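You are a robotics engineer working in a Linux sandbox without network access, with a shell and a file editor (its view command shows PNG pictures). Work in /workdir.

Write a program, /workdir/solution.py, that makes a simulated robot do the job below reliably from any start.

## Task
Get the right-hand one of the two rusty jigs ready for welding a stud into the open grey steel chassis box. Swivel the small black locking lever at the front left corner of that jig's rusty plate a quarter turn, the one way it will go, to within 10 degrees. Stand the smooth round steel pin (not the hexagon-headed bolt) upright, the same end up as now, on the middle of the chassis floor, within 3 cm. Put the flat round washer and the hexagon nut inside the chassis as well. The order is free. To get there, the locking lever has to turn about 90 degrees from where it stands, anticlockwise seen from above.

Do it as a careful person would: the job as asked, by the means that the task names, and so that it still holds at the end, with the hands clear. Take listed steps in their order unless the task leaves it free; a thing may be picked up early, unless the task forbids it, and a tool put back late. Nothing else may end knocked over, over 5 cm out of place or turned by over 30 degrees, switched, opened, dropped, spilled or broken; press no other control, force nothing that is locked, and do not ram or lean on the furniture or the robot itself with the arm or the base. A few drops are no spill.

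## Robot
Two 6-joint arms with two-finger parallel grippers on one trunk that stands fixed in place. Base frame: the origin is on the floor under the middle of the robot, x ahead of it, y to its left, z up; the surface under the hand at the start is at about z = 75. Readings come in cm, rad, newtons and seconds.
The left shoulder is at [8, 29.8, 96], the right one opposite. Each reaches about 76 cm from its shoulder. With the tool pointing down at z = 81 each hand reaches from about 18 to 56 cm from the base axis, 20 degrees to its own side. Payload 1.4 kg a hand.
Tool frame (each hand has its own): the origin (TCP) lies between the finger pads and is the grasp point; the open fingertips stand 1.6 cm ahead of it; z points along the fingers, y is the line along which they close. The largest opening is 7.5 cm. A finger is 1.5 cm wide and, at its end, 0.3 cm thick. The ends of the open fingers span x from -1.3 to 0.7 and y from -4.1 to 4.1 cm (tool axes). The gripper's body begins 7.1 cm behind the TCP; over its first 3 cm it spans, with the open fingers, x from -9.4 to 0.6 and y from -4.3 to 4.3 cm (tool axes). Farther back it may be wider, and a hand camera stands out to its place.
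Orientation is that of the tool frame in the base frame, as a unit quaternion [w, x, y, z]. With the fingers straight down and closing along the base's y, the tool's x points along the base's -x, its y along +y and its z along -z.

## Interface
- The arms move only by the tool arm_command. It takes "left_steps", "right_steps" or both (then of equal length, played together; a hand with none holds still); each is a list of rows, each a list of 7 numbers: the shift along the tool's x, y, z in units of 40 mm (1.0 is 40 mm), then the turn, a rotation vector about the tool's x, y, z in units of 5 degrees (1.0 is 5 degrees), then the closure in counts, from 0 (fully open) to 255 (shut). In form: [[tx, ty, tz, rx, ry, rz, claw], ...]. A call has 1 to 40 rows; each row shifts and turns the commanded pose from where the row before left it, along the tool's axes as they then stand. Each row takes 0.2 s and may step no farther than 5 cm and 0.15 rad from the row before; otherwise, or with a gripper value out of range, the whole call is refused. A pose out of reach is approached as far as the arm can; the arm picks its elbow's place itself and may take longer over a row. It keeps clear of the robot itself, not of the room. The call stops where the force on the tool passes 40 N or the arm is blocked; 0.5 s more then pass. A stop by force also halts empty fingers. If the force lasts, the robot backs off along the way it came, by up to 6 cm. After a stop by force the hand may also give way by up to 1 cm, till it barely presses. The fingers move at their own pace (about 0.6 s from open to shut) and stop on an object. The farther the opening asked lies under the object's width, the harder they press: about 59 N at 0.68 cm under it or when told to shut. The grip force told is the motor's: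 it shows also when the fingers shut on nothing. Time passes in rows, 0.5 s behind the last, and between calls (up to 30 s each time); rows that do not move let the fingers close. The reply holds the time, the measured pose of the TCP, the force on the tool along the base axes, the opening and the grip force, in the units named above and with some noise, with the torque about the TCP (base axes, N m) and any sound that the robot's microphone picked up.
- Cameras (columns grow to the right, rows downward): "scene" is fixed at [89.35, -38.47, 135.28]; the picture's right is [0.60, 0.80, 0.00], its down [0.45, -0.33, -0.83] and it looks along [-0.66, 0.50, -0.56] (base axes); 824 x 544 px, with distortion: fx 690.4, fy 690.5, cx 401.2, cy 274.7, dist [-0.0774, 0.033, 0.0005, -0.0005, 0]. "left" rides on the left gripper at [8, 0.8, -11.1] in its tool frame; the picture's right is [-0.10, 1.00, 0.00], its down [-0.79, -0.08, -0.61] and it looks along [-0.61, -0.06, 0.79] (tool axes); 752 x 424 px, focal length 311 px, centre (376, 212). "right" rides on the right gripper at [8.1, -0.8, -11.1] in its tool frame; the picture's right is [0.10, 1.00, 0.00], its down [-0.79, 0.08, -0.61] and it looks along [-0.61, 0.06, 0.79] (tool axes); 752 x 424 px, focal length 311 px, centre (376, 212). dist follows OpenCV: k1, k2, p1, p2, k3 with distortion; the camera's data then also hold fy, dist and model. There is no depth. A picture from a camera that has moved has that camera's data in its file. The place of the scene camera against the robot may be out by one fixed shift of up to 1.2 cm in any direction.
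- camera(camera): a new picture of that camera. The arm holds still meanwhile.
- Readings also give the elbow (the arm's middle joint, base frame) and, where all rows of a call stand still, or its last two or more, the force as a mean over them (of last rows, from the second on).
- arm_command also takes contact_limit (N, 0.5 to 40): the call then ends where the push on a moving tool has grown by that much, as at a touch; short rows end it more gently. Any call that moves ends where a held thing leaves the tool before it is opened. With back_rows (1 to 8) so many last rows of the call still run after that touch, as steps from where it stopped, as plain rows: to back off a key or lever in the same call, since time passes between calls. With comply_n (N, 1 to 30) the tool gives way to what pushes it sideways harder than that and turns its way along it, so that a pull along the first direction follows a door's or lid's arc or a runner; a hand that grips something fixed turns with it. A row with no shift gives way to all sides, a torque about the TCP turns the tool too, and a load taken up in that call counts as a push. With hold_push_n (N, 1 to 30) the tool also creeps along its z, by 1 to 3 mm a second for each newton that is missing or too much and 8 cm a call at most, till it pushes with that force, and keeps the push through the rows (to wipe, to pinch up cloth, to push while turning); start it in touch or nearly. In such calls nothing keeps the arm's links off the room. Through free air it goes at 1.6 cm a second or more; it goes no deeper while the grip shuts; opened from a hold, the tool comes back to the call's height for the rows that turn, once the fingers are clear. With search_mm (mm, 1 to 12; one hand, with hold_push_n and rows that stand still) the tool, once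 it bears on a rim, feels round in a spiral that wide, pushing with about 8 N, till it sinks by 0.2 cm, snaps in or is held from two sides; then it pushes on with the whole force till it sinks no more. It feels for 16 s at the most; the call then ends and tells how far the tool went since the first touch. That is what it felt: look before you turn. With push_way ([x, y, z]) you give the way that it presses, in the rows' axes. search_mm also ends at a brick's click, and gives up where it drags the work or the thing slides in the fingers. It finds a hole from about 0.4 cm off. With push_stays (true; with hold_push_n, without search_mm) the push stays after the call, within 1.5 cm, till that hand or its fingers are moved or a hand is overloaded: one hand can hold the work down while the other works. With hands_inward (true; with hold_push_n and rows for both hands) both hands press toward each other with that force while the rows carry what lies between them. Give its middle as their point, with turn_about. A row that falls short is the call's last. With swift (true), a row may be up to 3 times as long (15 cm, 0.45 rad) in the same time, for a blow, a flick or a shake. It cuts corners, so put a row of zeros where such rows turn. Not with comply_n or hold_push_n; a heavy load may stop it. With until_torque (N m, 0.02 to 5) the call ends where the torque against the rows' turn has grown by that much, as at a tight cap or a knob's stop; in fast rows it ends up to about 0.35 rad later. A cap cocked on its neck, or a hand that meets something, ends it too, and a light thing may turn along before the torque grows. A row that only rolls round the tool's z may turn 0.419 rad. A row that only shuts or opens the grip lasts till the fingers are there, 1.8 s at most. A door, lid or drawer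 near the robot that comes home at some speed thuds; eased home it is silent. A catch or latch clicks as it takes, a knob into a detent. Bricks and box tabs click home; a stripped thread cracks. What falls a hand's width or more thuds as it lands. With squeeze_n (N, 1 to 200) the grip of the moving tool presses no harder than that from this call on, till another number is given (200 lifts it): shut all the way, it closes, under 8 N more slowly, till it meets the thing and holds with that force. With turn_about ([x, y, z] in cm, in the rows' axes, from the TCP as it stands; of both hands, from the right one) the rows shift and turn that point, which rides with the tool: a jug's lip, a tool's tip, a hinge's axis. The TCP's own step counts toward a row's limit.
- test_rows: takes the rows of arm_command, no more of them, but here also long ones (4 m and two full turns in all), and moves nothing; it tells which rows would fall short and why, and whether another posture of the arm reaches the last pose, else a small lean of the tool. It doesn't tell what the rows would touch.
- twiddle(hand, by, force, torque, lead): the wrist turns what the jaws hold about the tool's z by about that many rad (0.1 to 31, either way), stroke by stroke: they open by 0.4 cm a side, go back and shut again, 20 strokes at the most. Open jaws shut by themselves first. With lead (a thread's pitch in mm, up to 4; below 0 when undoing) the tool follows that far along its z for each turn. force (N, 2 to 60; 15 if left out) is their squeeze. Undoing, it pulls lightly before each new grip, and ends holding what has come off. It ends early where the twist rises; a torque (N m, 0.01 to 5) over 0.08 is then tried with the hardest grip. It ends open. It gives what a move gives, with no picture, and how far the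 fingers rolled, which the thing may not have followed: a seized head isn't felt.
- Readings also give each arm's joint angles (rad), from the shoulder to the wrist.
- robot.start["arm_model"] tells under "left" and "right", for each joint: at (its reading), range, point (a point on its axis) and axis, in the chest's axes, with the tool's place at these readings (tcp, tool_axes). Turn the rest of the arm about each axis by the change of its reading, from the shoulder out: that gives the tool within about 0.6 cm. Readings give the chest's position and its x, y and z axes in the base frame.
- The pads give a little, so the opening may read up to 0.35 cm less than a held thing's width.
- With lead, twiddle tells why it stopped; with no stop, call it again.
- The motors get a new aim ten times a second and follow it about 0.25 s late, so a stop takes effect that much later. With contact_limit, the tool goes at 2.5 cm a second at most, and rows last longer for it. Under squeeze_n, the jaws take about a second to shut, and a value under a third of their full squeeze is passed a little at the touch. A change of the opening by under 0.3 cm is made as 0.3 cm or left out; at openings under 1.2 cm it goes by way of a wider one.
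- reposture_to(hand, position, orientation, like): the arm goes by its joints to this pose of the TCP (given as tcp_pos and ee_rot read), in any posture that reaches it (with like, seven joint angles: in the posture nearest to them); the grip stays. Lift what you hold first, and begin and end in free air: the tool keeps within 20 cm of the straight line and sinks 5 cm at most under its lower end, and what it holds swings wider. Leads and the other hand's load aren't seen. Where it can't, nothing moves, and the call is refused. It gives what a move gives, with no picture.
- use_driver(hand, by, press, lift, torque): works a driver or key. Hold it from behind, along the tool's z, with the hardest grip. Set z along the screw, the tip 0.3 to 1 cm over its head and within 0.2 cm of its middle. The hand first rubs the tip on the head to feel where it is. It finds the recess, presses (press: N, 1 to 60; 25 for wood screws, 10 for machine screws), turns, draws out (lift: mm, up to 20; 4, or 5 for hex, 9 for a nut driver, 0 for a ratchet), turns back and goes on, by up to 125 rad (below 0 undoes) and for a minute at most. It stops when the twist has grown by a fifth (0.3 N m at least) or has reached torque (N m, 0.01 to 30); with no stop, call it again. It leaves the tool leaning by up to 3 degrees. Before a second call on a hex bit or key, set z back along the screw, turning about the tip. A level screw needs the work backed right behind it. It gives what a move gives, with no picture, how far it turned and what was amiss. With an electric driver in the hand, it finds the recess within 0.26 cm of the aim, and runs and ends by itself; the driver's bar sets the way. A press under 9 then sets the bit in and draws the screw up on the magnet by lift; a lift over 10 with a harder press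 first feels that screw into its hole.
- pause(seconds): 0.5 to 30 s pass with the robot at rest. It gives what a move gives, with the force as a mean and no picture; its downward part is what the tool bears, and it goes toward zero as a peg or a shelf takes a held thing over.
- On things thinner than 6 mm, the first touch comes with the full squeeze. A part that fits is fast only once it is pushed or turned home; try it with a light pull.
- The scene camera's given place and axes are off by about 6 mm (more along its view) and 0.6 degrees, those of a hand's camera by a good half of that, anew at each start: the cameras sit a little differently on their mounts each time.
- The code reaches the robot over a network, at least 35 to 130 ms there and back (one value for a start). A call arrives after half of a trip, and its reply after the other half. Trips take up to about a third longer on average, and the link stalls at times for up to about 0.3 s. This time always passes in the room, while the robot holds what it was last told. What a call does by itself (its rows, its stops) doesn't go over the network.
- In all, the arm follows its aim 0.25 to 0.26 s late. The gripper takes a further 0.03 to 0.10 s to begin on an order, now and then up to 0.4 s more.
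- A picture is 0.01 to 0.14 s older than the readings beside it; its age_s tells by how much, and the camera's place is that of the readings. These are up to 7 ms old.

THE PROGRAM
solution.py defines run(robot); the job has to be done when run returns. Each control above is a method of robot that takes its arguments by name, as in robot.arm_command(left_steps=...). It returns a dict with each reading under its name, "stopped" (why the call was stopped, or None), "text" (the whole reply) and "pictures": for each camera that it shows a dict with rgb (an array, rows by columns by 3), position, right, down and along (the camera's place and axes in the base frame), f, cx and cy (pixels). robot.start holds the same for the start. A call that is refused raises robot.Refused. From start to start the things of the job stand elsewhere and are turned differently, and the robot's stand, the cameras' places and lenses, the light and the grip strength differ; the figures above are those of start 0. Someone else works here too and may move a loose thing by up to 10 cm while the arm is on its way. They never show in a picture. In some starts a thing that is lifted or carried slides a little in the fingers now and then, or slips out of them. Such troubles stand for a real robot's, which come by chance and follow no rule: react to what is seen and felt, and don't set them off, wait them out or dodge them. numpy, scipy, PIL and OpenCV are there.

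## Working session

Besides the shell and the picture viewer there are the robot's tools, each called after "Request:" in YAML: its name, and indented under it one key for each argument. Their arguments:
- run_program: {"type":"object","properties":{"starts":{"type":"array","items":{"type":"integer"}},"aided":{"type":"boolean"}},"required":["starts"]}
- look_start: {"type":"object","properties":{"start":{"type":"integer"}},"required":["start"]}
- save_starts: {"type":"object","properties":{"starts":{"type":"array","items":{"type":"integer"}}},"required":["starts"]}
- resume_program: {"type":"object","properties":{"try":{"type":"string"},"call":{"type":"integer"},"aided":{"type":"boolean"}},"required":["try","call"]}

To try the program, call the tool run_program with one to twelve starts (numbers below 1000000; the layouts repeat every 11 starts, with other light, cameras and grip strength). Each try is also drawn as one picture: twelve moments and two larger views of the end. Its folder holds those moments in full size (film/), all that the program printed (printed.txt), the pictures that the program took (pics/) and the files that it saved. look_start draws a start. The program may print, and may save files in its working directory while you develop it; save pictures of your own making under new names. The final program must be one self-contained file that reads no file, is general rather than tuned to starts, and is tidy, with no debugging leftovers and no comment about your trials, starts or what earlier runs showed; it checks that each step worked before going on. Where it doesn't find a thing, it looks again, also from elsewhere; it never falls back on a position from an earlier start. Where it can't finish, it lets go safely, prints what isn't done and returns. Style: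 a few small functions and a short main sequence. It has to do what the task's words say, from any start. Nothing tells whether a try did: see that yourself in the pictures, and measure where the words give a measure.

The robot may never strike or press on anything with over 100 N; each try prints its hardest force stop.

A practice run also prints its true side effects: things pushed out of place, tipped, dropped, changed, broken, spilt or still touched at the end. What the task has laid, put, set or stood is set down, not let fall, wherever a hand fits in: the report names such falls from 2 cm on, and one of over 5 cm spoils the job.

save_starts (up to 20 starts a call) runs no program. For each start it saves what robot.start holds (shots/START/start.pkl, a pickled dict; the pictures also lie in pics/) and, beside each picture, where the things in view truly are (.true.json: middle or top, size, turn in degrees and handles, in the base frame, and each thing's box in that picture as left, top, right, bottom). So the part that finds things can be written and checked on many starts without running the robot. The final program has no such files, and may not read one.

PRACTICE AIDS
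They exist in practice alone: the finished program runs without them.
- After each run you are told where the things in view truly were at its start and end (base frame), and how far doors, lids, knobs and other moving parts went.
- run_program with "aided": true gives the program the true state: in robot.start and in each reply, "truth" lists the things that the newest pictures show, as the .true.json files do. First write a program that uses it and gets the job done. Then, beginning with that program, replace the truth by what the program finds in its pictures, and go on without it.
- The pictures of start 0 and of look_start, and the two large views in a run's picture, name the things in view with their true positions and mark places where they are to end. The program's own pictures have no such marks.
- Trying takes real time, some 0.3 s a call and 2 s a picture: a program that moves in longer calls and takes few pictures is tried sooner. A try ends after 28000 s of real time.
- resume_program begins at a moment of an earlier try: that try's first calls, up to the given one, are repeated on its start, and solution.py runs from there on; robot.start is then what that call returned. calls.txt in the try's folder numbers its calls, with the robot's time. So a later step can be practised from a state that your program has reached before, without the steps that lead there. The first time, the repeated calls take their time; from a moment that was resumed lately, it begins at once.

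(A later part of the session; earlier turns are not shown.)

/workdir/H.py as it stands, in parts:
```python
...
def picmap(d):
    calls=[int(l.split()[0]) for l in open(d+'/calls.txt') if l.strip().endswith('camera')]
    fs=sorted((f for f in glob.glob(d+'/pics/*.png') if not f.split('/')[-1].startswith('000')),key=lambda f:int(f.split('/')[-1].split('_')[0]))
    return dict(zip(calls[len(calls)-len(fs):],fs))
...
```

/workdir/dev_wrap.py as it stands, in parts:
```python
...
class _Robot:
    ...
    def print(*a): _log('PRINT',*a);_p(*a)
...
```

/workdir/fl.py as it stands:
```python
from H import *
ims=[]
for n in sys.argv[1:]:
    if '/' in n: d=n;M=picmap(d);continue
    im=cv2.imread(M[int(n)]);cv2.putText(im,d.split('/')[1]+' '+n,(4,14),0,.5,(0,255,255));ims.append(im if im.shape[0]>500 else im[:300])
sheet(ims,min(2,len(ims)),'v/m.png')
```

Request:
run_program:
  starts: [100,101,106,107,108,109]
  aided: true

```text
start 100: the program ran to its end; ended at 373 s after 215 calls; force stops 0; side effects: none; picture: runs/015_start100/film.png
truly, at the start (base frame, cm): locking lever middle [34.8, 8.1, 82.6], turned to 0.0 degrees (shut 0.0, open 90.0); stop pin middle [31.2, -4.1, 77.9], turned 66.0 degrees; steel chassis middle [49.5, -6.5, 84.6], turned -90.0 degrees; washer middle [33.5, 27.6, 75.1], turned 77.0 degrees; nut middle [26.0, -12.8, 75.4], turned -55.0 degrees; start box lead middle [26.5, -36.0, 74.4]; left swing clamp rod middle [46.2, 15.0, 87.5], slid to 0.0 (shut 0.0, open 3.0); bolt middle [28.0, -19.3, 75.9], turned -90.0 degrees; right swing clamp arm middle [47.6, -27.4, 90.5], turned to 0.0 degrees (shut 0.0, open 90.0); left swing clamp arm middle [48.5, 15.0, 91.7], turned to 0.0 degrees (shut 0.0, open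 90.0); right swing clamp rod middle [51.6, -27.4, 87.3], slid to 0.0 (shut 0.0, open 1.2); rear jig near clamp rod middle [52.9, 47.1, 88.3], slid to 0.0 (shut 0.0, open 2.5); foot switch middle [33.6, 49.6, 79.3], turned -90.0 degrees; air tube offcut middle [44.2, -43.8, 75.3], turned -90.0 degrees; rear jig near clamp arm middle [52.9, 49.4, 92.7], turned to 0.0 degrees (shut 0.0, open 90.0); pedal lead middle [25.6, 33.9, 66.1]
truly, at the end (base frame, cm): locking lever middle [34.0, 7.3, 82.6], turned to 90.0 degrees (shut 0.0, open 90.0); stop pin middle [50.3, -6.1, 83.1], turned 28.0 degrees; steel chassis middle [49.5, -6.5, 84.6], turned -90.0 degrees; washer middle [47.4, 0.4, 80.3], turned -17.0 degrees; nut middle [47.2, -13.5, 80.6], turned -118.0 degrees; start box lead middle [26.5, -36.0, 74.4]; bolt middle [28.0, -19.3, 75.9], turned -90.0 degrees; right swing clamp arm middle [47.6, -27.4, 90.5], turned to 0.0 degrees (shut 0.0, open 90.0); left swing clamp rod middle [46.2, 15.0, 87.5], slid to 0.0 (shut 0.0, open 3.0); left swing clamp arm middle [48.5, 15.0, 91.7], turned to 0.0 degrees (shut 0.0, open 90.0); foot switch middle [33.6, 49.6, 79.3], turned -90.0 degrees; right swing clamp rod middle [51.6, -27.4, 87.3], slid to 0.0 (shut 0.0, open 1.2); pedal lead middle [25.6, 33.9, 66.1]; air tube offcut middle [44.2, -43.8, 75.3], turned -90.0 degrees; rear jig near clamp arm middle [52.9, 49.4, 92.7], turned to 0.0 degrees (shut 0.0, open 90.0); rear jig near clamp rod middle [52.9, 47.1, 88.3], slid to 0.0 (shut 0.0, open 2.5)
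truly, parts that move: locking lever turns from 0 (shut) to 90 (open) degrees: 0 at the start, 0 to 90 on the way, 90 at the end; left swing clamp rod slides from 0 (shut) to 30 (open) mm: 0 at the start, 0 to 0 on the way, 0 at the end; right swing clamp arm turns from 0 (shut) to 90 (open) degrees: 0 at the start, 0 to 0 on the way, 0 at the end; left swing clamp arm turns from 0 (shut) to 90 (open) degrees: 0 at the start, 0 to 0 on the way, 0 at the end; right swing clamp rod slides from 0 (shut) to 12 (open) mm: 0 at the start, 0 to 0 on the way, 0 at the end; rear jig near clamp rod slides from 0 (shut) to 25 (open) mm: 0 at the start, 0 to 0 on the way, 0 at the end; rear jig near clamp arm turns from 0 (shut) to 90 (open) degrees: 0 at the start, 0 to 0 on the way, 0 at the end; red start button slides from 0 (shut) to 4 (open) mm: -0 at the start, -0 to -0 on the way, -0 at the end
The jig is ready.

start 101: the program ran to its end; ended at 694 s after 348 calls; force stops 0; side effects: none; picture: runs/015_start101/film.png
truly, at the start (base frame, cm): locking lever middle [34.8, 13.1, 82.6], turned to 0.0 degrees (shut 0.0, open 90.0); stop pin middle [28.5, -8.9, 77.9], turned -62.0 degrees; steel chassis middle [49.5, -1.5, 84.6], turned -90.0 degrees; washer middle [39.1, 31.0, 75.1], turned 103.0 degrees; nut middle [27.4, -2.9, 75.4], turned 147.0 degrees; right swing clamp arm middle [47.6, -22.4, 90.5], turned to 0.0 degrees (shut 0.0, open 90.0); left swing clamp arm middle [48.5, 20.0, 91.7], turned to 0.0 degrees (shut 0.0, open 90.0); right swing clamp rod middle [51.6, -22.4, 87.3], slid to 0.0 (shut 0.0, open 1.2); air tube offcut middle [44.2, -38.8, 75.3], turned -90.0 degrees; start box lead middle [26.5, -31.0, 74.4];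 steel strip middle [55.4, -36.7, 75.1], turned -72.0 degrees; bolt middle [28.0, -15.7, 75.9], turned -90.0 degrees; red start button middle [51.1, -49.2, 82.8], slid to -0.0 (shut 0.0, open 0.4); start button box middle [50.4, -48.5, 78.9], turned -48.0 degrees; rear jig near clamp rod middle [52.9, 52.1, 88.3], slid to 0.0 (shut 0.0, open 2.5); foot switch middle [33.6, 54.6, 79.3], turned -90.0 degrees
truly, at the end (base frame, cm): locking lever middle [34.0, 12.3, 82.6], turned to 89.6 degrees (shut 0.0, open 90.0); stop pin middle [49.8, -1.5, 83.1], turned -37.0 degrees; steel chassis middle [49.5, -1.5, 84.6], turned -90.0 degrees; washer middle [47.2, 5.3, 80.3], turned -5.0 degrees; nut middle [31.7, -10.5, 75.4], turned 145.0 degrees; start box lead middle [26.5, -31.0, 74.4]; left swing clamp rod middle [46.2, 20.0, 87.5], slid to 0.0 (shut 0.0, open 3.0); left swing clamp arm middle [48.5, 20.0, 91.7], turned to 0.0 degrees (shut 0.0, open 90.0); bolt middle [28.0, -15.7, 75.9], turned -90.0 degrees; right swing clamp arm middle [47.6, -22.4, 90.5], turned to 0.0 degrees (shut 0.0, open 90.0); used test coupon middle [31.2, -58.0, 116.1], turned -90.0 degrees; right swing clamp rod middle [51.6, -22.4, 87.3], slid to 0.0 (shut 0.0, open 1.2); air tube offcut middle [44.2, -38.8, 75.3], turned -90.0 degrees; earth lead middle [25.9, 4.1, 67.6]; copper offcut middle [6.9, -60.2, 116.2], turned -88.0 degrees; steel offcut middle [0.7, -57.2, 116.1], turned -87.0 degrees
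truly, parts that move: locking lever turns from 0 (shut) to 90 (open) degrees: 0 at the start, 0 to 89.6 on the way, 89.6 at the end; right swing clamp arm turns from 0 (shut) to 90 (open) degrees: 0 at the start, 0 to 0 on the way, 0 at the end; left swing clamp arm turns from 0 (shut) to 90 (open) degrees: 0 at the start, 0 to 0 on the way, 0 at the end; right swing clamp rod slides from 0 (shut) to 12 (open) mm: 0 at the start, 0 to 0 on the way, 0 at the end; red start button slides from 0 (shut) to 4 (open) mm: -0 at the start, -0 to -0 on the way, -0 at the end; rear jig near clamp rod slides from 0 (shut) to 25 (open) mm: 0 at the start, 0 to 0 on the way, 0 at the end; rear jig near clamp arm turns from 0 (shut) to 90 (open) degrees: 0 at the start, 0 to 0 on the way, 0 at the end; left swing clamp rod slides from 0 (shut) to 30 (open) mm: 0 at the start, 0 to 0 on the way, 0 at the end
the nut is no longer where it was
the fingers do not get round the nut
the fingers missed the nut
the fingers do not get round the nut
the nut is no longer where it was
Traceback (most recent call last):
  File "solution.py", line 718, in run
    try: _run(_Robot(robot))
         ~~~~^^^^^^^^^^^^^^^
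  File "solution.py", line 632, in run
    bench = Bench(robot, arms, sidestep=5 * np.sin(1.4 * rounds_left))
  File "solution.py", line 382, in __init__
    arm.park()
    ~~~~~~~~^^
  File "solution.py", line 287, in park
    self.move([(20, self.base[1], TRAVEL)], facing(0, 0))
    ~~~~~~~~~^^^^^^^^^^^^^^^^^^^^^^^^^^^^^^^^^^^^^^^^^^^^
  File "solution.py", line 277, in move
    stopped = self.play([self.reach(point, axes) for point in points], pace)
                         ~~~~~~~~~~^^^^^^^^^^^^^
  File "solution.py", line 251, in reach
    joints = self.solve(np.array(tcp, float), spin(hinge * lean) @ axes)
  File "solution.py", line 239, in solve
    Rotation.from_matrix(axes @ (turn @ self.twist).T).as_rotvec()]
    ~~~~~~~~~~~~~~~~~~~~^^^^^^^^^^^^^^^^^^^^^^^^^^^^^^
  File "scipy/spatial/transform/_rotation.pyx", line 1143, in scipy.spatial.transform._rotation.Rotation.from_matrix
ValueError: Non-positive determinant (left-handed or null coordinate frame) in rotation matrix 0: [[ 0.04 -0.04 -0.73]
 [-0.04  0.05  0.87]
 [-0.73  0.87 14.55]].

start 106: the program ran to its end; ended at 461 s after 222 calls; force stops 0; side effects: none; picture: runs/015_start106/film.png
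truly, at the start (base frame, cm): locking lever middle [34.8, 8.1, 82.6], turned to 0.0 degrees (shut 0.0, open 90.0); stop pin middle [32.6, -11.9, 77.9], turned 155.0 degrees; steel chassis middle [53.1, -4.8, 84.6], turned -72.0 degrees; washer middle [26.5, 25.2, 75.1], turned 120.0 degrees; nut middle [29.5, 5.0, 75.4], turned -33.0 degrees; start box lead middle [26.5, -36.0, 74.4]; left swing clamp rod middle [46.2, 15.0, 87.5], slid to 0.0 (shut 0.0, open 3.0); right swing clamp arm middle [47.6, -27.4, 90.5], turned to 0.0 degrees (shut 0.0, open 90.0); left swing clamp arm middle [48.5, 15.0, 91.7], turned to 0.0 degrees (shut 0.0, open 90.0); right swing clamp rod middle [51.6, -27.4, 87.3], slid to 0.0 (shut 0.0, open 1.2); bolt middle [28.0, -13.2, 75.9], turned -90.0 degrees; rear jig near clamp rod middle [52.9, 47.1, 88.3], slid to 0.0 (shut 0.0, open 2.5); foot switch middle [33.6, 49.6, 79.3], turned -90.0 degrees; air tube offcut middle [44.2, -43.8, 75.3], turned -90.0 degrees; rear jig near clamp arm middle [52.9, 49.4, 92.7], turned to 0.0 degrees (shut 0.0, open 90.0); pedal lead middle [25.6, 33.9, 66.1]
truly, at the end (base frame, cm): locking lever middle [34.0, 7.3, 82.6], turned to 90.0 degrees (shut 0.0, open 90.0); stop pin middle [53.6, -4.6, 83.1], turned -171.0 degrees; steel chassis middle [53.1, -4.8, 84.6], turned -72.0 degrees; washer middle [48.8, 1.0, 80.3], turned -122.0 degrees; nut middle [53.0, -12.6, 80.6], turned -160.0 degrees; start box lead middle [26.5, -36.0, 74.4]; right swing clamp arm middle [47.6, -27.4, 90.5], turned to 0.0 degrees (shut 0.0, open 90.0); bolt middle [28.0, -13.2, 75.9], turned -90.0 degrees; left swing clamp rod middle [46.2, 15.0, 87.5], slid to 0.0 (shut 0.0, open 3.0); foot switch middle [33.6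, 49.6, 79.3], turned -90.0 degrees; left swing clamp arm middle [48.5, 15.0, 91.7], turned to 0.0 degrees (shut 0.0, open 90.0); right swing clamp rod middle [51.6, -27.4, 87.3], slid to 0.0 (shut 0.0, open 1.2); pedal lead middle [25.6, 33.9, 66.1]; air tube offcut middle [44.2, -43.8, 75.3], turned -90.0 degrees; rear jig near clamp rod middle [52.9, 47.1, 88.3], slid to 0.0 (shut 0.0, open 2.5); rear jig near clamp arm middle [52.9, 49.4, 92.7], turned to 0.0 degrees (shut 0.0, open 90.0)
truly, parts that move: locking lever turns from 0 (shut) to 90 (open) degrees: 0 at the start, 0 to 90 on the way, 90 at the end; left swing clamp rod slides from 0 (shut) to 30 (open) mm: 0 at the start, 0 to 0 on the way, 0 at the end; right swing clamp arm turns from 0 (shut) to 90 (open) degrees: 0 at the start, 0 to 0 on the way, 0 at the end; left swing clamp arm turns from 0 (shut) to 90 (open) degrees: 0 at the start, 0 to 0 on the way, 0 at the end; right swing clamp rod slides from 0 (shut) to 12 (open) mm: 0 at the start, 0 to 0 on the way, 0 at the end; rear jig near clamp rod slides from 0 (shut) to 25 (open) mm: 0 at the start, 0 to 0 on the way, 0 at the end; rear jig near clamp arm turns from 0 (shut) to 90 (open) degrees: 0 at the start, 0 to 0 on the way, 0 at the end; red start button slides from 0 (shut) to 4 (open) mm: -0 at the start, -0 to -0 on the way, -0 at the end
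the washer is no longer where it was
The jig is ready.

start 107: the program ran to its end; ended at 631 s after 296 calls; force stops 0; side effects: stop pin tipped; stop pin was dropped, not set down; stop pin was let fall 5 cm into its place; picture: runs/015_start107/film.png
truly, at the start (base frame, cm): locking lever middle [34.8, 13.1, 82.6], turned to 0.0 degrees (shut 0.0, open 90.0); stop pin middle [29.5, 19.5, 77.9], turned 22.0 degrees; steel chassis middle [49.5, -1.5, 84.6], turned -90.0 degrees; washer middle [37.8, 33.7, 75.1], turned 135.0 degrees; nut middle [25.7, 23.9, 75.4], turned 82.0 degrees; right swing clamp arm middle [47.6, -22.4, 90.5], turned to 0.0 degrees (shut 0.0, open 90.0); right swing clamp rod middle [51.6, -22.4, 87.3], slid to 0.0 (shut 0.0, open 1.2); air tube offcut middle [44.2, -38.8, 75.3], turned -90.0 degrees; start box lead middle [26.5, -31.0, 74.4]; steel strip middle [55.4, -36.7, 75.1], turned -72.0 degrees; red start button middle [51.1, -49.2, 82.8], slid to -0.0 (shut 0.0, open 0.4); start button box middle [50.4, -48.5, 78.9], turned -48.0 degrees; left swing clamp arm middle [48.5, 20.0, 91.7], turned to 0.0 degrees (shut 0.0, open 90.0); left swing clamp rod middle [46.2, 20.0, 87.5], slid to 0.0 (shut 0.0, open 3.0); bolt middle [28.0, -2.9, 75.9], turned -90.0 degrees; hammer middle [47.8, -72.0, 76.5], turned -105.0 degrees
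truly, at the end (base frame, cm): locking lever middle [34.0, 12.3, 82.6], turned to 90.0 degrees (shut 0.0, open 90.0); stop pin middle [31.8, 19.4, 76.3], turned -120.0 degrees; steel chassis middle [49.5, -1.5, 84.6], turned -90.0 degrees; washer middle [46.9, 9.8, 80.3], turned 87.0 degrees; nut middle [46.6, 5.7, 80.6], turned 178.0 degrees; start box lead middle [26.5, -31.0, 74.4]; right swing clamp arm middle [47.6, -22.4, 90.5], turned to 0.0 degrees (shut 0.0, open 90.0); left swing clamp rod middle [46.2, 20.0, 87.5], slid to 0.0 (shut 0.0, open 3.0); left swing clamp arm middle [48.5, 20.0, 91.7], turned to 0.0 degrees (shut 0.0, open 90.0); right swing clamp rod middle [51.6, -22.4, 87.3], slid to 0.0 (shut 0.0, open 1.2); air tube offcut middle [44.2, -38.8, 75.3], turned -90.0 degrees; foot switch middle [33.6, 54.6, 79.3], turned -90.0 degrees; pedal lead middle [25.6, 38.9, 66.1]; bolt middle [28.0, -2.9, 75.9], turned -90.0 degrees; start button box middle [50.4, -48.5, 78.9], turned -48.0 degrees; earth lead middle [25.9, 4.1, 67.6]
truly, parts that move: locking lever turns from 0 (shut) to 90 (open) degrees: 0 at the start, 0 to 90 on the way, 90 at the end; right swing clamp arm turns from 0 (shut) to 90 (open) degrees: 0 at the start, 0 to 0 on the way, 0 at the end; right swing clamp rod slides from 0 (shut) to 12 (open) mm: 0 at the start, 0 to 0 on the way, 0 at the end; red start button slides from 0 (shut) to 4 (open) mm: -0 at the start, -0 to -0 on the way, -0 at the end; left swing clamp arm turns from 0 (shut) to 90 (open) degrees: 0 at the start, 0 to 0 on the way, 0 at the end; left swing clamp rod slides from 0 (shut) to 30 (open) mm: 0 at the start, 0 to 0 on the way, 0 at the end; rear jig near clamp rod slides from 0 (shut) to 25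 (open) mm: 0 at the start, 0 to 0 on the way, 0 at the end; rear jig near clamp arm turns from 0 (shut) to 90 (open) degrees: 0 at the start, 0 to 0 on the way, 0 at the end
the left arm was stopped: stopped in row 8 (left hand): the held thing left the tool; the commanded pose is now the measured one
the pin is not to be seen
the pin is not to be seen
the pin is not to be seen
the pin is not to be seen
the pin is not to be seen
the pin is not to be seen
Traceback (most recent call last):
  File "solution.py", line 718, in run
    try: _run(_Robot(robot))
         ~~~~^^^^^^^^^^^^^^^
  File "solution.py", line 631, in run
    arm.withdraw()
    ~~~~~~~~~~~~^^
  File "solution.py", line 291, in withdraw
    self.rise()
    ~~~~~~~~~^^
  File "solution.py", line 283, in rise
    self.move([(x, y, height) for height in (*np.arange(z + 3, top - 2, 4), top)], axes)
    ~~~~~~~~~^^^^^^^^^^^^^^^^^^^^^^^^^^^^^^^^^^^^^^^^^^^^^^^^^^^^^^^^^^^^^^^^^^^^^^^^^^^
  File "solution.py", line 277, in move
    stopped = self.play([self.reach(point, axes) for point in points], pace)
                         ~~~~~~~~~~^^^^^^^^^^^^^
  File "solution.py", line 251, in reach
    joints = self.solve(np.array(tcp, float), spin(hinge * lean) @ axes)
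  File "solution.py", line 239, in solve
    Rotation.from_matrix(axes @ (turn @ self.twist).T).as_rotvec()]
    ~~~~~~~~~~~~~~~~~~~~^^^^^^^^^^^^^^^^^^^^^^^^^^^^^^
  File "scipy/spatial/transform/_rotation.pyx", line 1143, in scipy.spatial.transform._rotation.Rotation.from_matrix
ValueError: Non-positive determinant (left-handed or null coordinate frame) in rotation matrix 0: [[ 5.37e+38  5.31e+37 -1.24e+39]
 [ 3.15e+38  3.11e+37 -7.27e+38]
 [-2.85e+39 -2.82e+38  6.59e+39]].

start 108: the program ran to its end; ended at 581 s after 288 calls; force stops 0; side effects: none; picture: runs/015_start108/film.png
truly, at the start (base frame, cm): locking lever middle [29.8, 3.1, 82.6], turned to 0.0 degrees (shut 0.0, open 90.0); stop pin middle [20.3, -13.8, 77.9], turned 94.0 degrees; steel chassis middle [44.5, -11.5, 84.6], turned -90.0 degrees; washer middle [32.5, 25.1, 75.1], turned 140.0 degrees; nut middle [24.8, 12.0, 75.4], turned -18.0 degrees; rear jig near clamp rod middle [47.9, 42.1, 88.3], slid to 0.0 (shut 0.0, open 2.5); rear jig near clamp arm middle [47.9, 44.4, 92.7], turned to 0.0 degrees (shut 0.0, open 90.0); left swing clamp rod middle [41.2, 10.0, 87.5], slid to 0.0 (shut 0.0, open 3.0); foot switch middle [28.6, 44.6, 79.3], turned -90.0 degrees; left swing clamp arm middle [43.5, 10.0, 91.7], turned to 0.0 degrees (shut 0.0, open 90.0); bolt middle [23.0, -19.4, 75.9], turned -90.0 degrees; pedal lead middle [20.6, 28.9, 66.1]; right swing clamp arm middle [42.6, -32.4, 90.5], turned to 0.0 degrees (shut 0.0, open 90.0); right swing clamp rod middle [46.6, -32.4, 87.3], slid to 0.0 (shut 0.0, open 1.2); earth lead middle [20.9, -5.9, 67.6]; start box lead middle [21.5, -41.0, 74.4]
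truly, at the end (base frame, cm): locking lever middle [29.0, 2.4, 82.6], turned to 86.0 degrees (shut 0.0, open 90.0); stop pin middle [44.9, -11.4, 83.1], turned 22.0 degrees; steel chassis middle [44.5, -11.5, 84.6], turned -90.0 degrees; washer middle [41.9, -0.3, 80.3], turned 111.0 degrees; nut middle [41.8, -4.1, 80.6], turned 62.0 degrees; right swing clamp arm middle [42.6, -32.4, 90.5], turned to 0.0 degrees (shut 0.0, open 90.0); bolt middle [23.0, -19.4, 75.9], turned -90.0 degrees; foot switch middle [28.6, 44.6, 79.3], turned -90.0 degrees; start box lead middle [21.5, -41.0, 74.4]; right swing clamp rod middle [46.6, -32.4, 87.3], slid to 0.0 (shut 0.0, open 1.2); left swing clamp rod middle [41.2, 10.0, 87.5], slid to 0.0 (shut 0.0, open 3.0); rear jig near clamp arm middle [47.9, 44.4, 92.7], turned to 0.0 degrees (shut 0.0, open 90.0); left swing clamp arm middle [43.5, 10.0, 91.7], turned to 0.0 degrees (shut 0.0, open 90.0); rear jig near clamp rod middle [47.9, 42.1, 88.3], slid to 0.0 (shut 0.0, open 2.5); pedal lead middle [20.6, 28.9, 66.1]; air tube offcut middle [39.1, -48.8, 75.3], turned -90.0 degrees
truly, parts that move: locking lever turns from 0 (shut) to 90 (open) degrees: 0 at the start, 0 to 86 on the way, 86 at the end; rear jig near clamp rod slides from 0 (shut) to 25 (open) mm: 0 at the start, 0 to 0 on the way, 0 at the end; rear jig near clamp arm turns from 0 (shut) to 90 (open) degrees: 0 at the start, 0 to 0 on the way, 0 at the end; left swing clamp rod slides from 0 (shut) to 30 (open) mm: 0 at the start, 0 to 0 on the way, 0 at the end; left swing clamp arm turns from 0 (shut) to 90 (open) degrees: 0 at the start, 0 to 0 on the way, 0 at the end; right swing clamp arm turns from 0 (shut) to 90 (open) degrees: 0 at the start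, 0 to 0 on the way, 0 at the end; right swing clamp rod slides from 0 (shut) to 12 (open) mm: 0 at the start, 0 to 0 on the way, 0 at the end; red start button slides from 0 (shut) to 4 (open) mm: -0 at the start, -0 to -0 on the way, -0 at the end
the pin is no longer where it was
the pin is no longer where it was
the pin is no longer where it was
The jig is ready.

start 109: the program ran to its end; ended at 724 s after 328 calls; force stops 0; side effects: stop pin tipped; stop pin was dropped, not set down; stop pin was let fall 7 cm into its place; picture: runs/015_start109/film.png
truly, at the start (base frame, cm): locking lever middle [29.8, 8.1, 82.6], turned to 0.0 degrees (shut 0.0, open 90.0); stop pin middle [24.4, 3.7, 77.9], turned 47.0 degrees; steel chassis middle [44.5, -6.5, 84.6], turned -90.0 degrees; washer middle [24.5, 29.1, 75.1], turned -157.0 degrees; nut middle [22.8, 14.9, 75.4], turned -169.0 degrees; right swing clamp arm middle [42.6, -27.4, 90.5], turned to 0.0 degrees (shut 0.0, open 90.0); right swing clamp rod middle [46.6, -27.4, 87.3], slid to 0.0 (shut 0.0, open 1.2); start box lead middle [21.5, -36.0, 74.4]; left swing clamp arm middle [43.5, 15.0, 91.7], turned to 0.0 degrees (shut 0.0, open 90.0); left swing clamp rod middle [41.2, 15.0, 87.5], slid to 0.0 (shut 0.0, open 3.0); air tube offcut middle [39.2, -43.8, 75.3], turned -90.0 degrees; steel strip middle [50.4, -41.7, 75.1], turned -72.0 degrees; bolt middle [23.0, -6.6, 75.9], turned -90.0 degrees; red start button middle [46.1, -54.2, 82.8], slid to -0.0 (shut 0.0, open 0.4); start button box middle [45.4, -53.5, 78.9], turned -48.0 degrees; earth lead middle [20.9, -0.9, 67.6]
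truly, at the end (base frame, cm): locking lever middle [29.8, 8.1, 82.6], turned to -0.0 degrees (shut 0.0, open 90.0); stop pin middle [27.0, 5.0, 75.7], turned 121.0 degrees; steel chassis middle [44.5, -6.5, 84.6], turned -90.0 degrees; washer middle [41.5, 1.0, 80.3], turned -98.0 degrees; nut middle [24.9, 7.6, 75.4], turned -170.0 degrees; left swing clamp arm middle [43.5, 15.0, 91.7], turned to 0.0 degrees (shut 0.0, open 90.0); left swing clamp rod middle [41.2, 15.0, 87.5], slid to 0.0 (shut 0.0, open 3.0); right swing clamp arm middle [42.6, -27.4, 90.5], turned to 0.0 degrees (shut 0.0, open 90.0); start box lead middle [21.5, -36.0, 74.4]; right swing clamp rod middle [46.6, -27.4, 87.3], slid to 0.0 (shut 0.0, open 1.2); bolt middle [23.0, -6.6, 75.9], turned -90.0 degrees; air tube offcut middle [39.2, -43.8, 75.3], turned -90.0 degrees; earth lead middle [20.9, -0.9, 67.6]; red start button middle [46.1, -54.2, 82.8], slid to -0.0 (shut 0.0, open 0.4); steel strip middle [50.4, -41.7, 75.1], turned -72.0 degrees; start button box middle [45.4, -53.5, 78.9], turned -48.0 degrees
truly, parts that move: locking lever turns from 0 (shut) to 90 (open) degrees: 0 at the start, 0 to 0 on the way, -0 at the end; right swing clamp arm turns from 0 (shut) to 90 (open) degrees: 0 at the start, 0 to 0 on the way, 0 at the end; right swing clamp rod slides from 0 (shut) to 12 (open) mm: 0 at the start, 0 to 0 on the way, 0 at the end; left swing clamp arm turns from 0 (shut) to 90 (open) degrees: 0 at the start, 0 to 0 on the way, 0 at the end; left swing clamp rod slides from 0 (shut) to 30 (open) mm: 0 at the start, 0 to 0 on the way, 0 at the end; red start button slides from 0 (shut) to 4 (open) mm: -0 at the start, -0 to -0 on the way, -0 at the end; rear jig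 near clamp rod slides from 0 (shut) to 25 (open) mm: 0 at the start, 0 to 0 on the way, 0 at the end; rear jig near clamp arm turns from 0 (shut) to 90 (open) degrees: 0 at the start, 0 to 0 on the way, 0 at the end
mal, side.real * x + side.imag * y + rows[:, 8] * z <= 0
solution.py:168: RuntimeWarning: invalid value encountered in add
  return pixel, normal, side.real * x + side.imag * y + rows[:, 8] * z <= 0
solution.py:160: RuntimeWarning: overflow encountered in cast
  camera = np.float32(self.lens @ self.axes.T)
solution.py:162: RuntimeWarning: invalid value encountered in multiply
  du, dv, deeper = (a * way.real + b * way.imag + c * rows[:, 5] for a, b, c in camera)
solution.py:162: RuntimeWarning: invalid value encountered in add
  du, dv, deeper = (a * way.real + b * way.imag + c * rows[:, 5] for a, b, c in camera)
solution.py:164: RuntimeWarning: invalid value encountered in multiply
  pixel = (u + 1j * v) / depth
solution.py:164: RuntimeWarning: invalid value encountered in divide
  pixel = (u + 1j * v) / depth
  r = _umath_linalg.det(a, signature=signature)
solution.py:670: RuntimeWarning: overflow encountered in matmul
  _wrap(Arm,'look',lambda r,s,*a,**k:_log('look',s.side,'tcp',s.pose()[0],'shift',s.shift,'twist',Rotation.from_matrix(s.twist).as_rotvec(degrees=True)))
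Traceback (most recent call last):
  File "solution.py", line 718, in run
    try: _run(_Robot(robot))
         ~~~~^^^^^^^^^^^^^^^
  File "solution.py", line 632, in run
    bench = Bench(robot, arms, sidestep=5 * np.sin(1.4 * rounds_left))
  File "solution.py", line 399, in __init__
    arm.park()
    ~~~~~~~~^^
  File "solution.py", line 287, in park
    self.move([(20, self.base[1], TRAVEL)], facing(0, 0))
    ~~~~~~~~~^^^^^^^^^^^^^^^^^^^^^^^^^^^^^^^^^^^^^^^^^^^^
  File "solution.py", line 277, in move
    stopped = self.play([self.reach(point, axes) for point in points], pace)
                         ~~~~~~~~~~^^^^^^^^^^^^^
  File "solution.py", line 251, in reach
    joints = self.solve(np.array(tcp, float), spin(hinge * lean) @ axes)
  File "solution.py", line 239, in solve
    Rotation.from_matrix(axes @ (turn @ self.twist).T).as_rotvec()]
    ~~~~~~~~~~~~~~~~~~~~^^^^^^^^^^^^^^^^^^^^^^^^^^^^^^
  File "scipy/spatial/transform/_rotation.pyx", line 1143, in scipy.spatial.transform._rotation.Rotation.from_matrix
ValueError: Non-positive determinant (left-handed or null coordinate frame) in rotation matrix 0: [[ 9.85e+154  8.05e+155 -1.31e+155]
 [ 2.01e+156  1.64e+157 -2.67e+156]
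 [-6.69e+155 -5.47e+156  8.89e+155]].
```

```bash
cd /workdir && for s in 107 109; do echo == $s; awk '$1>=23 && $1<=47' runs/015_start$s/log.txt | grep -vE "stance|JIG|CHASSIS|HANDLE" | cut -c1-175; sed -n 36,46p runs/015_start$s/calls.txt | tr '\n' ';'; done
```

```text
== 107
 23 find washer [37.73 33.68 75.04  0.57] 0.87 [0.9  0.02 0.4  0.5  0.3  0.01 0.83]
 23 find nut [25.74 23.98 74.96  0.4 ] 0.76 [0.76 0.75 0.58 0.05 0.05 0.01 0.46]
 23 find pin [29.49 19.58 74.98  0.43] 0.85 [0.91 0.79 0.61 0.59 0.37 0.01 0.44]
 25 align [ 0.14 -0.55  0.02] 0.41
 25 look left tcp [29.81 19.61 94.25] shift [-0.17 -0.06 -0.21] twist [ 0.44 -0.69 -0.33]
 26 grip 2.9 -> 2.9 0.1 [29.8  19.52 94.22]
 27   steer [29.53 20.11 85.59] off [-0.05  0.03  0.01] [-0.2  0.2  0. ] F [-0.3 -0.8  1.2]
 28 align [0.04 0.04 0.08] 0.38
 28 look left tcp [29.52 20.18 85.67] shift [-0.13 -0.02 -0.13] twist [ 0.72 -0.72 -0.26]
 28 find pin [29.49 19.77 75.16  0.42] 0.71 
 29   steer [29.52 20.3  82.97] off [ 0.   -0.03  0.03] [-0.   0.1 -0.1] F [-0.4 -1.1  1.5]
 30 align [ 0.07 -0.6  -0.05] 0.33
 30 look left tcp [29.59 19.67 82.95] shift [-0.07 -0.61 -0.18] twist [ 0.64 -0.76 -0.31]
 30 find pin [29.62 19.47 75.31  0.44] 0.7 
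 31   steer [29.65 19.99 82.13] off [0.1  0.02 0.05] [ 0.1 -0.3  0.1] F [-0.9 -1.1  1. ]
 32   steer [29.65 19.99 81.67] off [ 0.1  -0.03 -0.  ] [ 0.2 -0.2 -0. ] F [-0.2  0.5  2.3]
 33   steer [29.65 19.99 81.37] off [-0.18  0.08 -0.14] [-0.1  0.5 -0. ] F [-1.7 -0.6  1.5]
 34   steer [29.65 19.99 81.03] off [ 0.09 -0.12  0.08] [ 0.1 -0.2 -0.2] F [0.8 1.5 2.3]
 35   steer [29.65 19.99 80.91] off [ 0.02 -0.03  0.08] [0.1 0.1 0.1] F [ 0.3 -0.1  1.3]
 35 sink False
 36 grip 0.0 -> 1.57 23.4 [29.58 20.06 80.79]
 37 grip 0.0 -> 1.57 49.5 [29.58 20.05 80.8 ]
 38 STOPPED stopped in row 8 (left hand): the held thing left the tool; the commanded pose is now the measured one
 38 PRINT the left arm was stopped: stopped in row 8 (left hand): the held thing left the tool; the commanded pose is now the measured one
 39 grip 0.6 -> 0.59 0.0 [29.5  19.99 89.86]
 42 grip 7.5 -> 7.49 0.0 [ 19.99 -30.04 100.09]
 46 TRUTH stop pin {'centre': [31.8, 19.4, 76.3], 'size': [1.9, 1.6, 5.8], 'yaw': -120.0, 'tilt': 76, 'foot_top_z': [74.4, 78.2]}
 46 look left tcp [ 20.75   4.37 100.03] shift [-0.07 -0.61 -0.18] twist [ 0.03  1.24 -0.5 ]
36 88.6 s arm_command;37 89.8 s arm_command;38 92.4 s arm_command;39 93.9 s arm_command;40 96.3 s arm_command;41 100.7 s arm_command;42 102.0 s arm_command;43 103.0 s arm_command;44 104.1 s arm_command;45 108.5 s arm_command;46 108.7 s camera;== 109
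 23 find washer [24.59 29.13 74.94  0.  ] 0.93 [0.93 0.93 0.54 0.01 0.61 0.01 0.31]
 23 find nut [22.86 14.92 75.01  0.18] 0.76 [0.79 0.73 0.7  0.58 0.42 0.01 0.49]
 23 find pin [24.39  3.71 75.08  0.83] 0.79 [0.63 0.52 0.84 0.73 0.55 0.01 0.55]
 25 align [ 0.25 -0.64 -0.43] 0.29
 25 look right tcp [24.95  2.83 93.85] shift [ 0.24 -1.47 -0.41] twist [-3.31  0.61 -0.52]
 26 grip 2.9 -> 2.94 0.1 [24.86  2.85 93.84]
 27   steer [24.5   3.33 85.84] off [-0.08 -0.31  0.08] [-0.   0.   0.1] F [0.6 0.4 1. ]
 28 align [ 0.18 -0.13  0.02] 0.21
 28 look right tcp [24.59  2.89 85.94] shift [ 0.42 -1.6  -0.39] twist [-3.42  0.58 -0.53]
 28 find pin [24.49  3.37 75.58  0.79] 0.83 
 29   steer [24.6   2.99 83.55] off [ 0.05  0.14 -0.08] [-0.2 -0.  -0.3] F [0.1 0.4 2.5]
 30 align [-0. -0.  0.] 0.14
 30 look right tcp [24.64  3.13 83.47] shift [ 0.42 -1.6  -0.39] twist [-3.41  0.69 -0.62]
 30 find pin [24.47  3.46 75.45  0.79] 0.88 
 31   steer [24.58  3.08 82.57] off [-0.08 -0.04 -0.11] [-0.   0.   0.1] F [ 0.3 -1.1  0.6]
 32   steer [24.58  3.08 81.96] off [-0.05  0.03  0.07] [0.1 0.  0.1] F [0.5 0.8 1.8]
 33   steer [24.58  3.08 81.7 ] off [-0.01 -0.07 -0.16] [-0.   0.   0.1] F [-0.9 -1.   1.8]
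 34   steer [24.58  3.08 81.34] off [-0.02 -0.07  0.04] [-0.1  0.1  0. ] F [ 0.3 -1.8  1.6]
 35   steer [24.58  3.08 81.18] off [-0.14 -0.01 -0.06] [-0.3  0.2  0.1] F [-0.6 -3.4  1.3]
 35 sink False
 36 grip 0.0 -> 1.58 23.6 [24.57  3.21 81.13]
 37 grip 0.0 -> 1.55 50.1 [24.55  3.23 81.13]
 38 STOPPED stopped in row 8 (right hand): the held thing left the tool; the commanded pose is now the measured one
 38 PRINT the right arm was stopped: stopped in row 8 (right hand): the held thing left the tool; the commanded pose is now the measured one
 39 grip 7.5 -> 7.5 0.1 [ 19.95  30.02 100.21]
 42 grip 0.6 -> 0.59 0.1 [24.65  2.93 90.53]
 46 TRUTH stop pin {'centre': [27.0, 5.0, 75.7], 'size': [1.9, 1.6, 5.8], 'yaw': 121.0, 'tilt': 87, 'foot_top_z': [74.4, 77.1]}
 46 look left tcp [ 20.72   4.23 100.26] shift [ 0.36  0.62 -0.11] twist [-1.81  0.13 -0.01]
36 84.1 s arm_command;37 85.2 s arm_command;38 87.7 s arm_command;39 88.9 s arm_command;40 89.9 s arm_command;41 90.9 s arm_command;42 92.2 s arm_command;43 94.6 s arm_command;44 100.0 s arm_command;45 104.6 s arm_command;46 104.6 s camera;
```

```bash
cd /workdir && cat > solution.py <<'E'
import numpy as np
from scipy.spatial.transform import Rotation
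def run(robot):
    S='left'
    R=Rotation.from_quat(np.roll(robot.start[S+'_ee_rot'],-1)).as_matrix();up=R.T@[0,0,1]
    for i in range(26):
        r=robot.arm_command(**{S+'_steps':[[*(up*(.15 if i else 0)),0,0,0,255]]})
        c=robot.camera(camera=S);w=[t for t in c['truth'] if t['name']=='stop pin']
        print(r['time'],r[S+'_tcp_pos'],r[S+'_opening'],r[S+'_finger_force'],w and (w[0]['centre'],w[0]['tilt']),r['stopped'])
        if r['stopped']: break
E
```

```text
(no output)
```

Request:
resume_program:
  try: "015_start107"
  call: 37
  aided: true

```text
start 107: the program ran to its end; ended at 100 s after 22 calls; force stops 0; side effects: stop pin tipped; stop pin was dropped, not set down; stop pin was let fall 6 cm into its place; picture: runs/016_start107/film.png
truly, at the start (base frame, cm): locking lever middle [34.8, 13.1, 82.6], turned to 0.0 degrees (shut 0.0, open 90.0); stop pin middle [29.5, 19.5, 77.9], turned 22.0 degrees; steel chassis middle [49.5, -1.5, 84.6], turned -90.0 degrees; washer middle [37.8, 33.7, 75.1], turned 135.0 degrees; nut middle [25.7, 23.9, 75.4], turned 82.0 degrees; right swing clamp arm middle [47.6, -22.4, 90.5], turned to 0.0 degrees (shut 0.0, open 90.0); right swing clamp rod middle [51.6, -22.4, 87.3], slid to 0.0 (shut 0.0, open 1.2); air tube offcut middle [44.2, -38.8, 75.3], turned -90.0 degrees; start box lead middle [26.5, -31.0, 74.4]; steel strip middle [55.4, -36.7, 75.1], turned -72.0 degrees; red start button middle [51.1, -49.2, 82.8], slid to -0.0 (shut 0.0, open 0.4); start button box middle [50.4, -48.5, 78.9], turned -48.0 degrees; left swing clamp arm middle [48.5, 20.0, 91.7], turned to 0.0 degrees (shut 0.0, open 90.0); left swing clamp rod middle [46.2, 20.0, 87.5],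 slid to 0.0 (shut 0.0, open 3.0); bolt middle [28.0, -2.9, 75.9], turned -90.0 degrees; hammer middle [47.8, -72.0, 76.5], turned -105.0 degrees
truly, at the end (base frame, cm): locking lever middle [34.8, 13.1, 82.6], turned to 0.0 degrees (shut 0.0, open 90.0); stop pin middle [29.4, 16.2, 75.7], turned 163.0 degrees; steel chassis middle [49.5, -1.5, 84.6], turned -90.0 degrees; washer middle [37.8, 33.7, 75.1], turned 135.0 degrees; nut middle [25.7, 23.9, 75.4], turned 82.0 degrees; left swing clamp rod middle [46.2, 20.0, 87.5], slid to 0.0 (shut 0.0, open 3.0); left swing clamp arm middle [48.5, 20.0, 91.7], turned to 0.0 degrees (shut 0.0, open 90.0); earth lead middle [25.9, 4.1, 67.6]; bolt middle [28.0, -2.9, 75.9], turned -90.0 degrees; start box lead middle [26.5, -31.0, 74.4]; pedal lead middle [25.6, 38.9, 66.1]; right swing clamp arm middle [47.6, -22.4, 90.5], turned to 0.0 degrees (shut 0.0, open 90.0); foot switch middle [33.6, 54.6, 79.3], turned -90.0 degrees; right swing clamp rod middle [51.6, -22.4, 87.3], slid to 0.0 (shut 0.0, open 1.2); air tube offcut middle [44.2, -38.8, 75.3], turned -90.0 degrees; start button box middle [50.4, -48.5, 78.9], turned -48.0 degrees
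truly, parts that move: locking lever turns from 0 (shut) to 90 (open) degrees: 0 at the start, 0 to 0 on the way, 0 at the end; right swing clamp arm turns from 0 (shut) to 90 (open) degrees: 0 at the start, 0 to 0 on the way, 0 at the end; right swing clamp rod slides from 0 (shut) to 12 (open) mm: 0 at the start, 0 to 0 on the way, 0 at the end; red start button slides from 0 (shut) to 4 (open) mm: -0 at the start, -0 to -0 on the way, -0 at the end; left swing clamp arm turns from 0 (shut) to 90 (open) degrees: 0 at the start, 0 to 0 on the way, 0 at the end; left swing clamp rod slides from 0 (shut) to 30 (open) mm: 0 at the start, 0 to 0 on the way, 0 at the end; rear jig near clamp rod slides from 0 (shut) to 25 (open) mm: 0 at the start, 0 to 0 on the way, 0 at the end; rear jig near clamp arm turns from 0 (shut) to 90 (open) degrees: 0 at the start, 0 to 0 on the way, 0 at the end
90.6 [29.63, 20.66, 81.0] 1.57 49.9 ([29.5, 19.5, 77.9], 0) None
91.6 [29.15, 20.77, 81.06] 1.57 50.6 ([29.0, 19.6, 77.9], 1) None
92.6 [29.11, 20.82, 81.61] 1.57 50.0 ([28.9, 19.7, 78.5], 1) None
93.5 [29.13, 20.79, 82.16] 1.57 50.2 ([28.9, 19.7, 79.1], 1) None
94.5 [29.16, 20.8, 82.83] 1.57 49.9 ([28.9, 19.7, 79.7], 1) None
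95.4 [29.19, 20.81, 83.47] 1.57 50.0 ([29.0, 19.6, 80.3], 1) None
96.3 [29.15, 20.82, 84.03] 1.57 49.9 ([28.9, 19.7, 80.9], 1) None
97.3 [29.19, 20.83, 84.59] 1.57 50.2 ([28.9, 19.7, 81.5], 1) None
98.3 [29.25, 20.82, 85.22] 1.57 50.0 ([29.0, 19.6, 82.1], 1) None
99.3 [29.24, 20.83, 85.77] 0.66 0.0 ([28.7, 19.6, 78.7], 15) None
99.8 [29.28, 20.8, 85.86] 0.0 38.2 ([29.4, 16.2, 75.7], 87) stopped in row 1 (left hand): the held thing left the tool; the commanded pose is now the measured one
```

```bash
cd /workdir && cat > solution.py <<'E'
import numpy as np
from scipy.spatial.transform import Rotation
def run(robot):
    S='left'
    R=Rotation.from_quat(np.roll(robot.start[S+'_ee_rot'],-1)).as_matrix();up=R.T@[0,0,1]
    robot.arm_command(**{S+'_steps':[[0,0,0,0,0,0,255]]*3},squeeze_n=40)
    for i in range(12):
        r=robot.arm_command(**{S+'_steps':[[*(up*(.35 if i else 0)),0,0,0,255]]})
        c=robot.camera(camera=S);w=[t for t in c['truth'] if t['name']=='stop pin']
        print(r['time'],r[S+'_tcp_pos'],r[S+'_opening'],r[S+'_finger_force'],w and (w[0]['centre'],w[0]['tilt']),r['stopped'])
        if r['stopped']: break
E
```

```text
(no output)
```

Request:
resume_program:
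  try: "015_start107"
  call: 35
  aided: true

```text
start 107: the program ran to its end; ended at 94 s after 13 calls; force stops 0; side effects: stop pin tipped; stop pin on the floor; stop pin was dropped, not set down; picture: runs/017_start107/film.png
truly, at the start (base frame, cm): locking lever middle [34.8, 13.1, 82.6], turned to 0.0 degrees (shut 0.0, open 90.0); stop pin middle [29.5, 19.5, 77.9], turned 22.0 degrees; steel chassis middle [49.5, -1.5, 84.6], turned -90.0 degrees; washer middle [37.8, 33.7, 75.1], turned 135.0 degrees; nut middle [25.7, 23.9, 75.4], turned 82.0 degrees; right swing clamp arm middle [47.6, -22.4, 90.5], turned to 0.0 degrees (shut 0.0, open 90.0); right swing clamp rod middle [51.6, -22.4, 87.3], slid to 0.0 (shut 0.0, open 1.2); air tube offcut middle [44.2, -38.8, 75.3], turned -90.0 degrees; start box lead middle [26.5, -31.0, 74.4]; steel strip middle [55.4, -36.7, 75.1], turned -72.0 degrees; red start button middle [51.1, -49.2, 82.8], slid to -0.0 (shut 0.0, open 0.4); start button box middle [50.4, -48.5, 78.9], turned -48.0 degrees; left swing clamp arm middle [48.5, 20.0, 91.7], turned to 0.0 degrees (shut 0.0, open 90.0); left swing clamp rod middle [46.2, 20.0, 87.5], slid to 0.0 (shut 0.0, open 3.0); bolt middle [28.0, -2.9, 75.9], turned -90.0 degrees; hammer middle [47.8, -72.0, 76.5], turned -105.0 degrees
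truly, at the end (base frame, cm): locking lever middle [34.8, 13.1, 82.6], turned to 0.0 degrees (shut 0.0, open 90.0); steel chassis middle [49.5, -1.5, 84.6], turned -90.0 degrees; washer middle [37.8, 33.7, 75.1], turned 135.0 degrees; nut middle [25.7, 23.9, 75.4], turned 82.0 degrees; left swing clamp rod middle [46.2, 20.0, 87.5], slid to 0.0 (shut 0.0, open 3.0); left swing clamp arm middle [48.5, 20.0, 91.7], turned to 0.0 degrees (shut 0.0, open 90.0); earth lead middle [25.9, 4.1, 67.6]; bolt middle [28.0, -2.9, 75.9], turned -90.0 degrees; start box lead middle [26.5, -31.0, 74.4]; pedal lead middle [25.6, 38.9, 66.1]; right swing clamp arm middle [47.6, -22.4, 90.5], turned to 0.0 degrees (shut 0.0, open 90.0); foot switch middle [33.6, 54.6, 79.3], turned -90.0 degrees; right swing clamp rod middle [51.6, -22.4, 87.3], slid to 0.0 (shut 0.0, open 1.2); air tube offcut middle [44.2, -38.8, 75.3], turned -90.0 degrees; start button box middle [50.4, -48.5, 78.9], turned -48.0 degrees; steel strip middle [55.4, -36.7, 75.1], turned -72.0 degrees
truly, parts that move: locking lever turns from 0 (shut) to 90 (open) degrees: 0 at the start, 0 to 0 on the way, 0 at the end; right swing clamp arm turns from 0 (shut) to 90 (open) degrees: 0 at the start, 0 to 0 on the way, 0 at the end; right swing clamp rod slides from 0 (shut) to 12 (open) mm: 0 at the start, 0 to 0 on the way, 0 at the end; red start button slides from 0 (shut) to 4 (open) mm: -0 at the start, -0 to -0 on the way, -0 at the end; left swing clamp arm turns from 0 (shut) to 90 (open) degrees: 0 at the start, 0 to 0 on the way, 0 at the end; left swing clamp rod slides from 0 (shut) to 30 (open) mm: 0 at the start, 0 to 0 on the way, 0 at the end; rear jig near clamp rod slides from 0 (shut) to 25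 (open) mm: 0 at the start, 0 to 0 on the way, 0 at the end; rear jig near clamp arm turns from 0 (shut) to 90 (open) degrees: 0 at the start, 0 to 0 on the way, 0 at the end
89.2 [29.72, 20.64, 81.12] 1.57 38.2 ([29.5, 19.5, 77.9], 1) None
90.2 [28.88, 20.86, 81.73] 1.57 37.8 ([28.6, 19.7, 78.5], 2) None
91.1 [29.14, 20.79, 83.24] 1.57 38.4 ([28.9, 19.7, 80.0], 2) None
92.1 [29.21, 20.8, 84.6] 1.57 37.8 ([28.9, 19.7, 81.4], 2) None
93.1 [29.21, 20.82, 86.03] 1.68 0.2 ([28.4, 19.4, 78.9], 27) None
93.8 [29.34, 20.71, 86.49] 0.0 38.1 ([15.0, 23.4, 6.6], 53) stopped in row 1 (left hand): the held thing left the tool; the commanded pose is now the measured one
```

```bash
cd /workdir && python3 - <<'E'
from H import *
for s in (107,109,101): print(s,{k:v.split('/')[-1][:-4] for k,v in picmap(f'runs/015_start{s}').items() if k<140})
E
python3 fl.py runs/015_start107 46 48 runs/015_start109 46 51
```

```text
107 {8: '010_left', 10: '013_left', 13: '017_right', 15: '019_right', 17: '022_scene', 19: '025_left', 22: '030_right', 25: '035_left', 28: '039_left', 30: '041_left', 46: '062_left', 48: '064_left', 51: '068_right', 53: '071_right', 55: '073_scene', 57: '076_left', 60: '080_right', 69: '091_left', 71: '093_left', 74: '097_right', 76: '099_right', 78: '101_scene', 80: '103_left', 83: '107_right', 92: '118_left', 94: '120_left', 97: '123_right', 99: '126_right', 101: '128_scene', 103: '130_left', 106: '134_right', 109: '138_left', 112: '141_left', 114: '143_left', 125: '155_left', 133: '164_left', 138: '169_left'}
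109 {8: '010_left', 10: '013_left', 13: '017_right', 15: '019_right', 17: '022_scene', 19: '025_left', 22: '029_right', 25: '034_right', 28: '038_right', 30: '040_right', 46: '060_left', 48: '063_left', 51: '067_right', 53: '069_right', 55: '071_scene', 57: '074_left', 60: '078_right', 69: '089_left', 71: '091_left', 74: '095_right', 76: '097_right', 78: '099_scene', 80: '101_left', 83: '105_right', 92: '115_left', 94: '118_left', 97: '121_right', 99: '123_right', 101: '126_scene', 103: '128_left', 106: '132_right', 109: '136_right', 119: '147_left', 121: '149_left', 124: '152_right', 126: '155_right', 128: '157_scene', 130: '159_left', 133: '163_right', 136: '166_left', 139: '170_left'}
101 {8: '010_left', 10: '013_left', 13: '017_right', 15: '019_right', 17: '022_scene', 19: '025_left', 22: '030_right', 25: '035_left', 29: '040_left', 31: '042_left', 41: '055_left', 62: '081_right', 65: '084_right', 67: '087_right', 75: '097_left', 77: '099_left', 80: '103_right', 82: '105_right', 84: '107_scene', 86: '109_left', 89: '113_right', 92: '118_left', 95: '121_left', 97: '123_left', 105: '132_left', 108: '135_left', 124: '153_left', 127: '156_left', 136: '166_left', 138: '168_left'}
```

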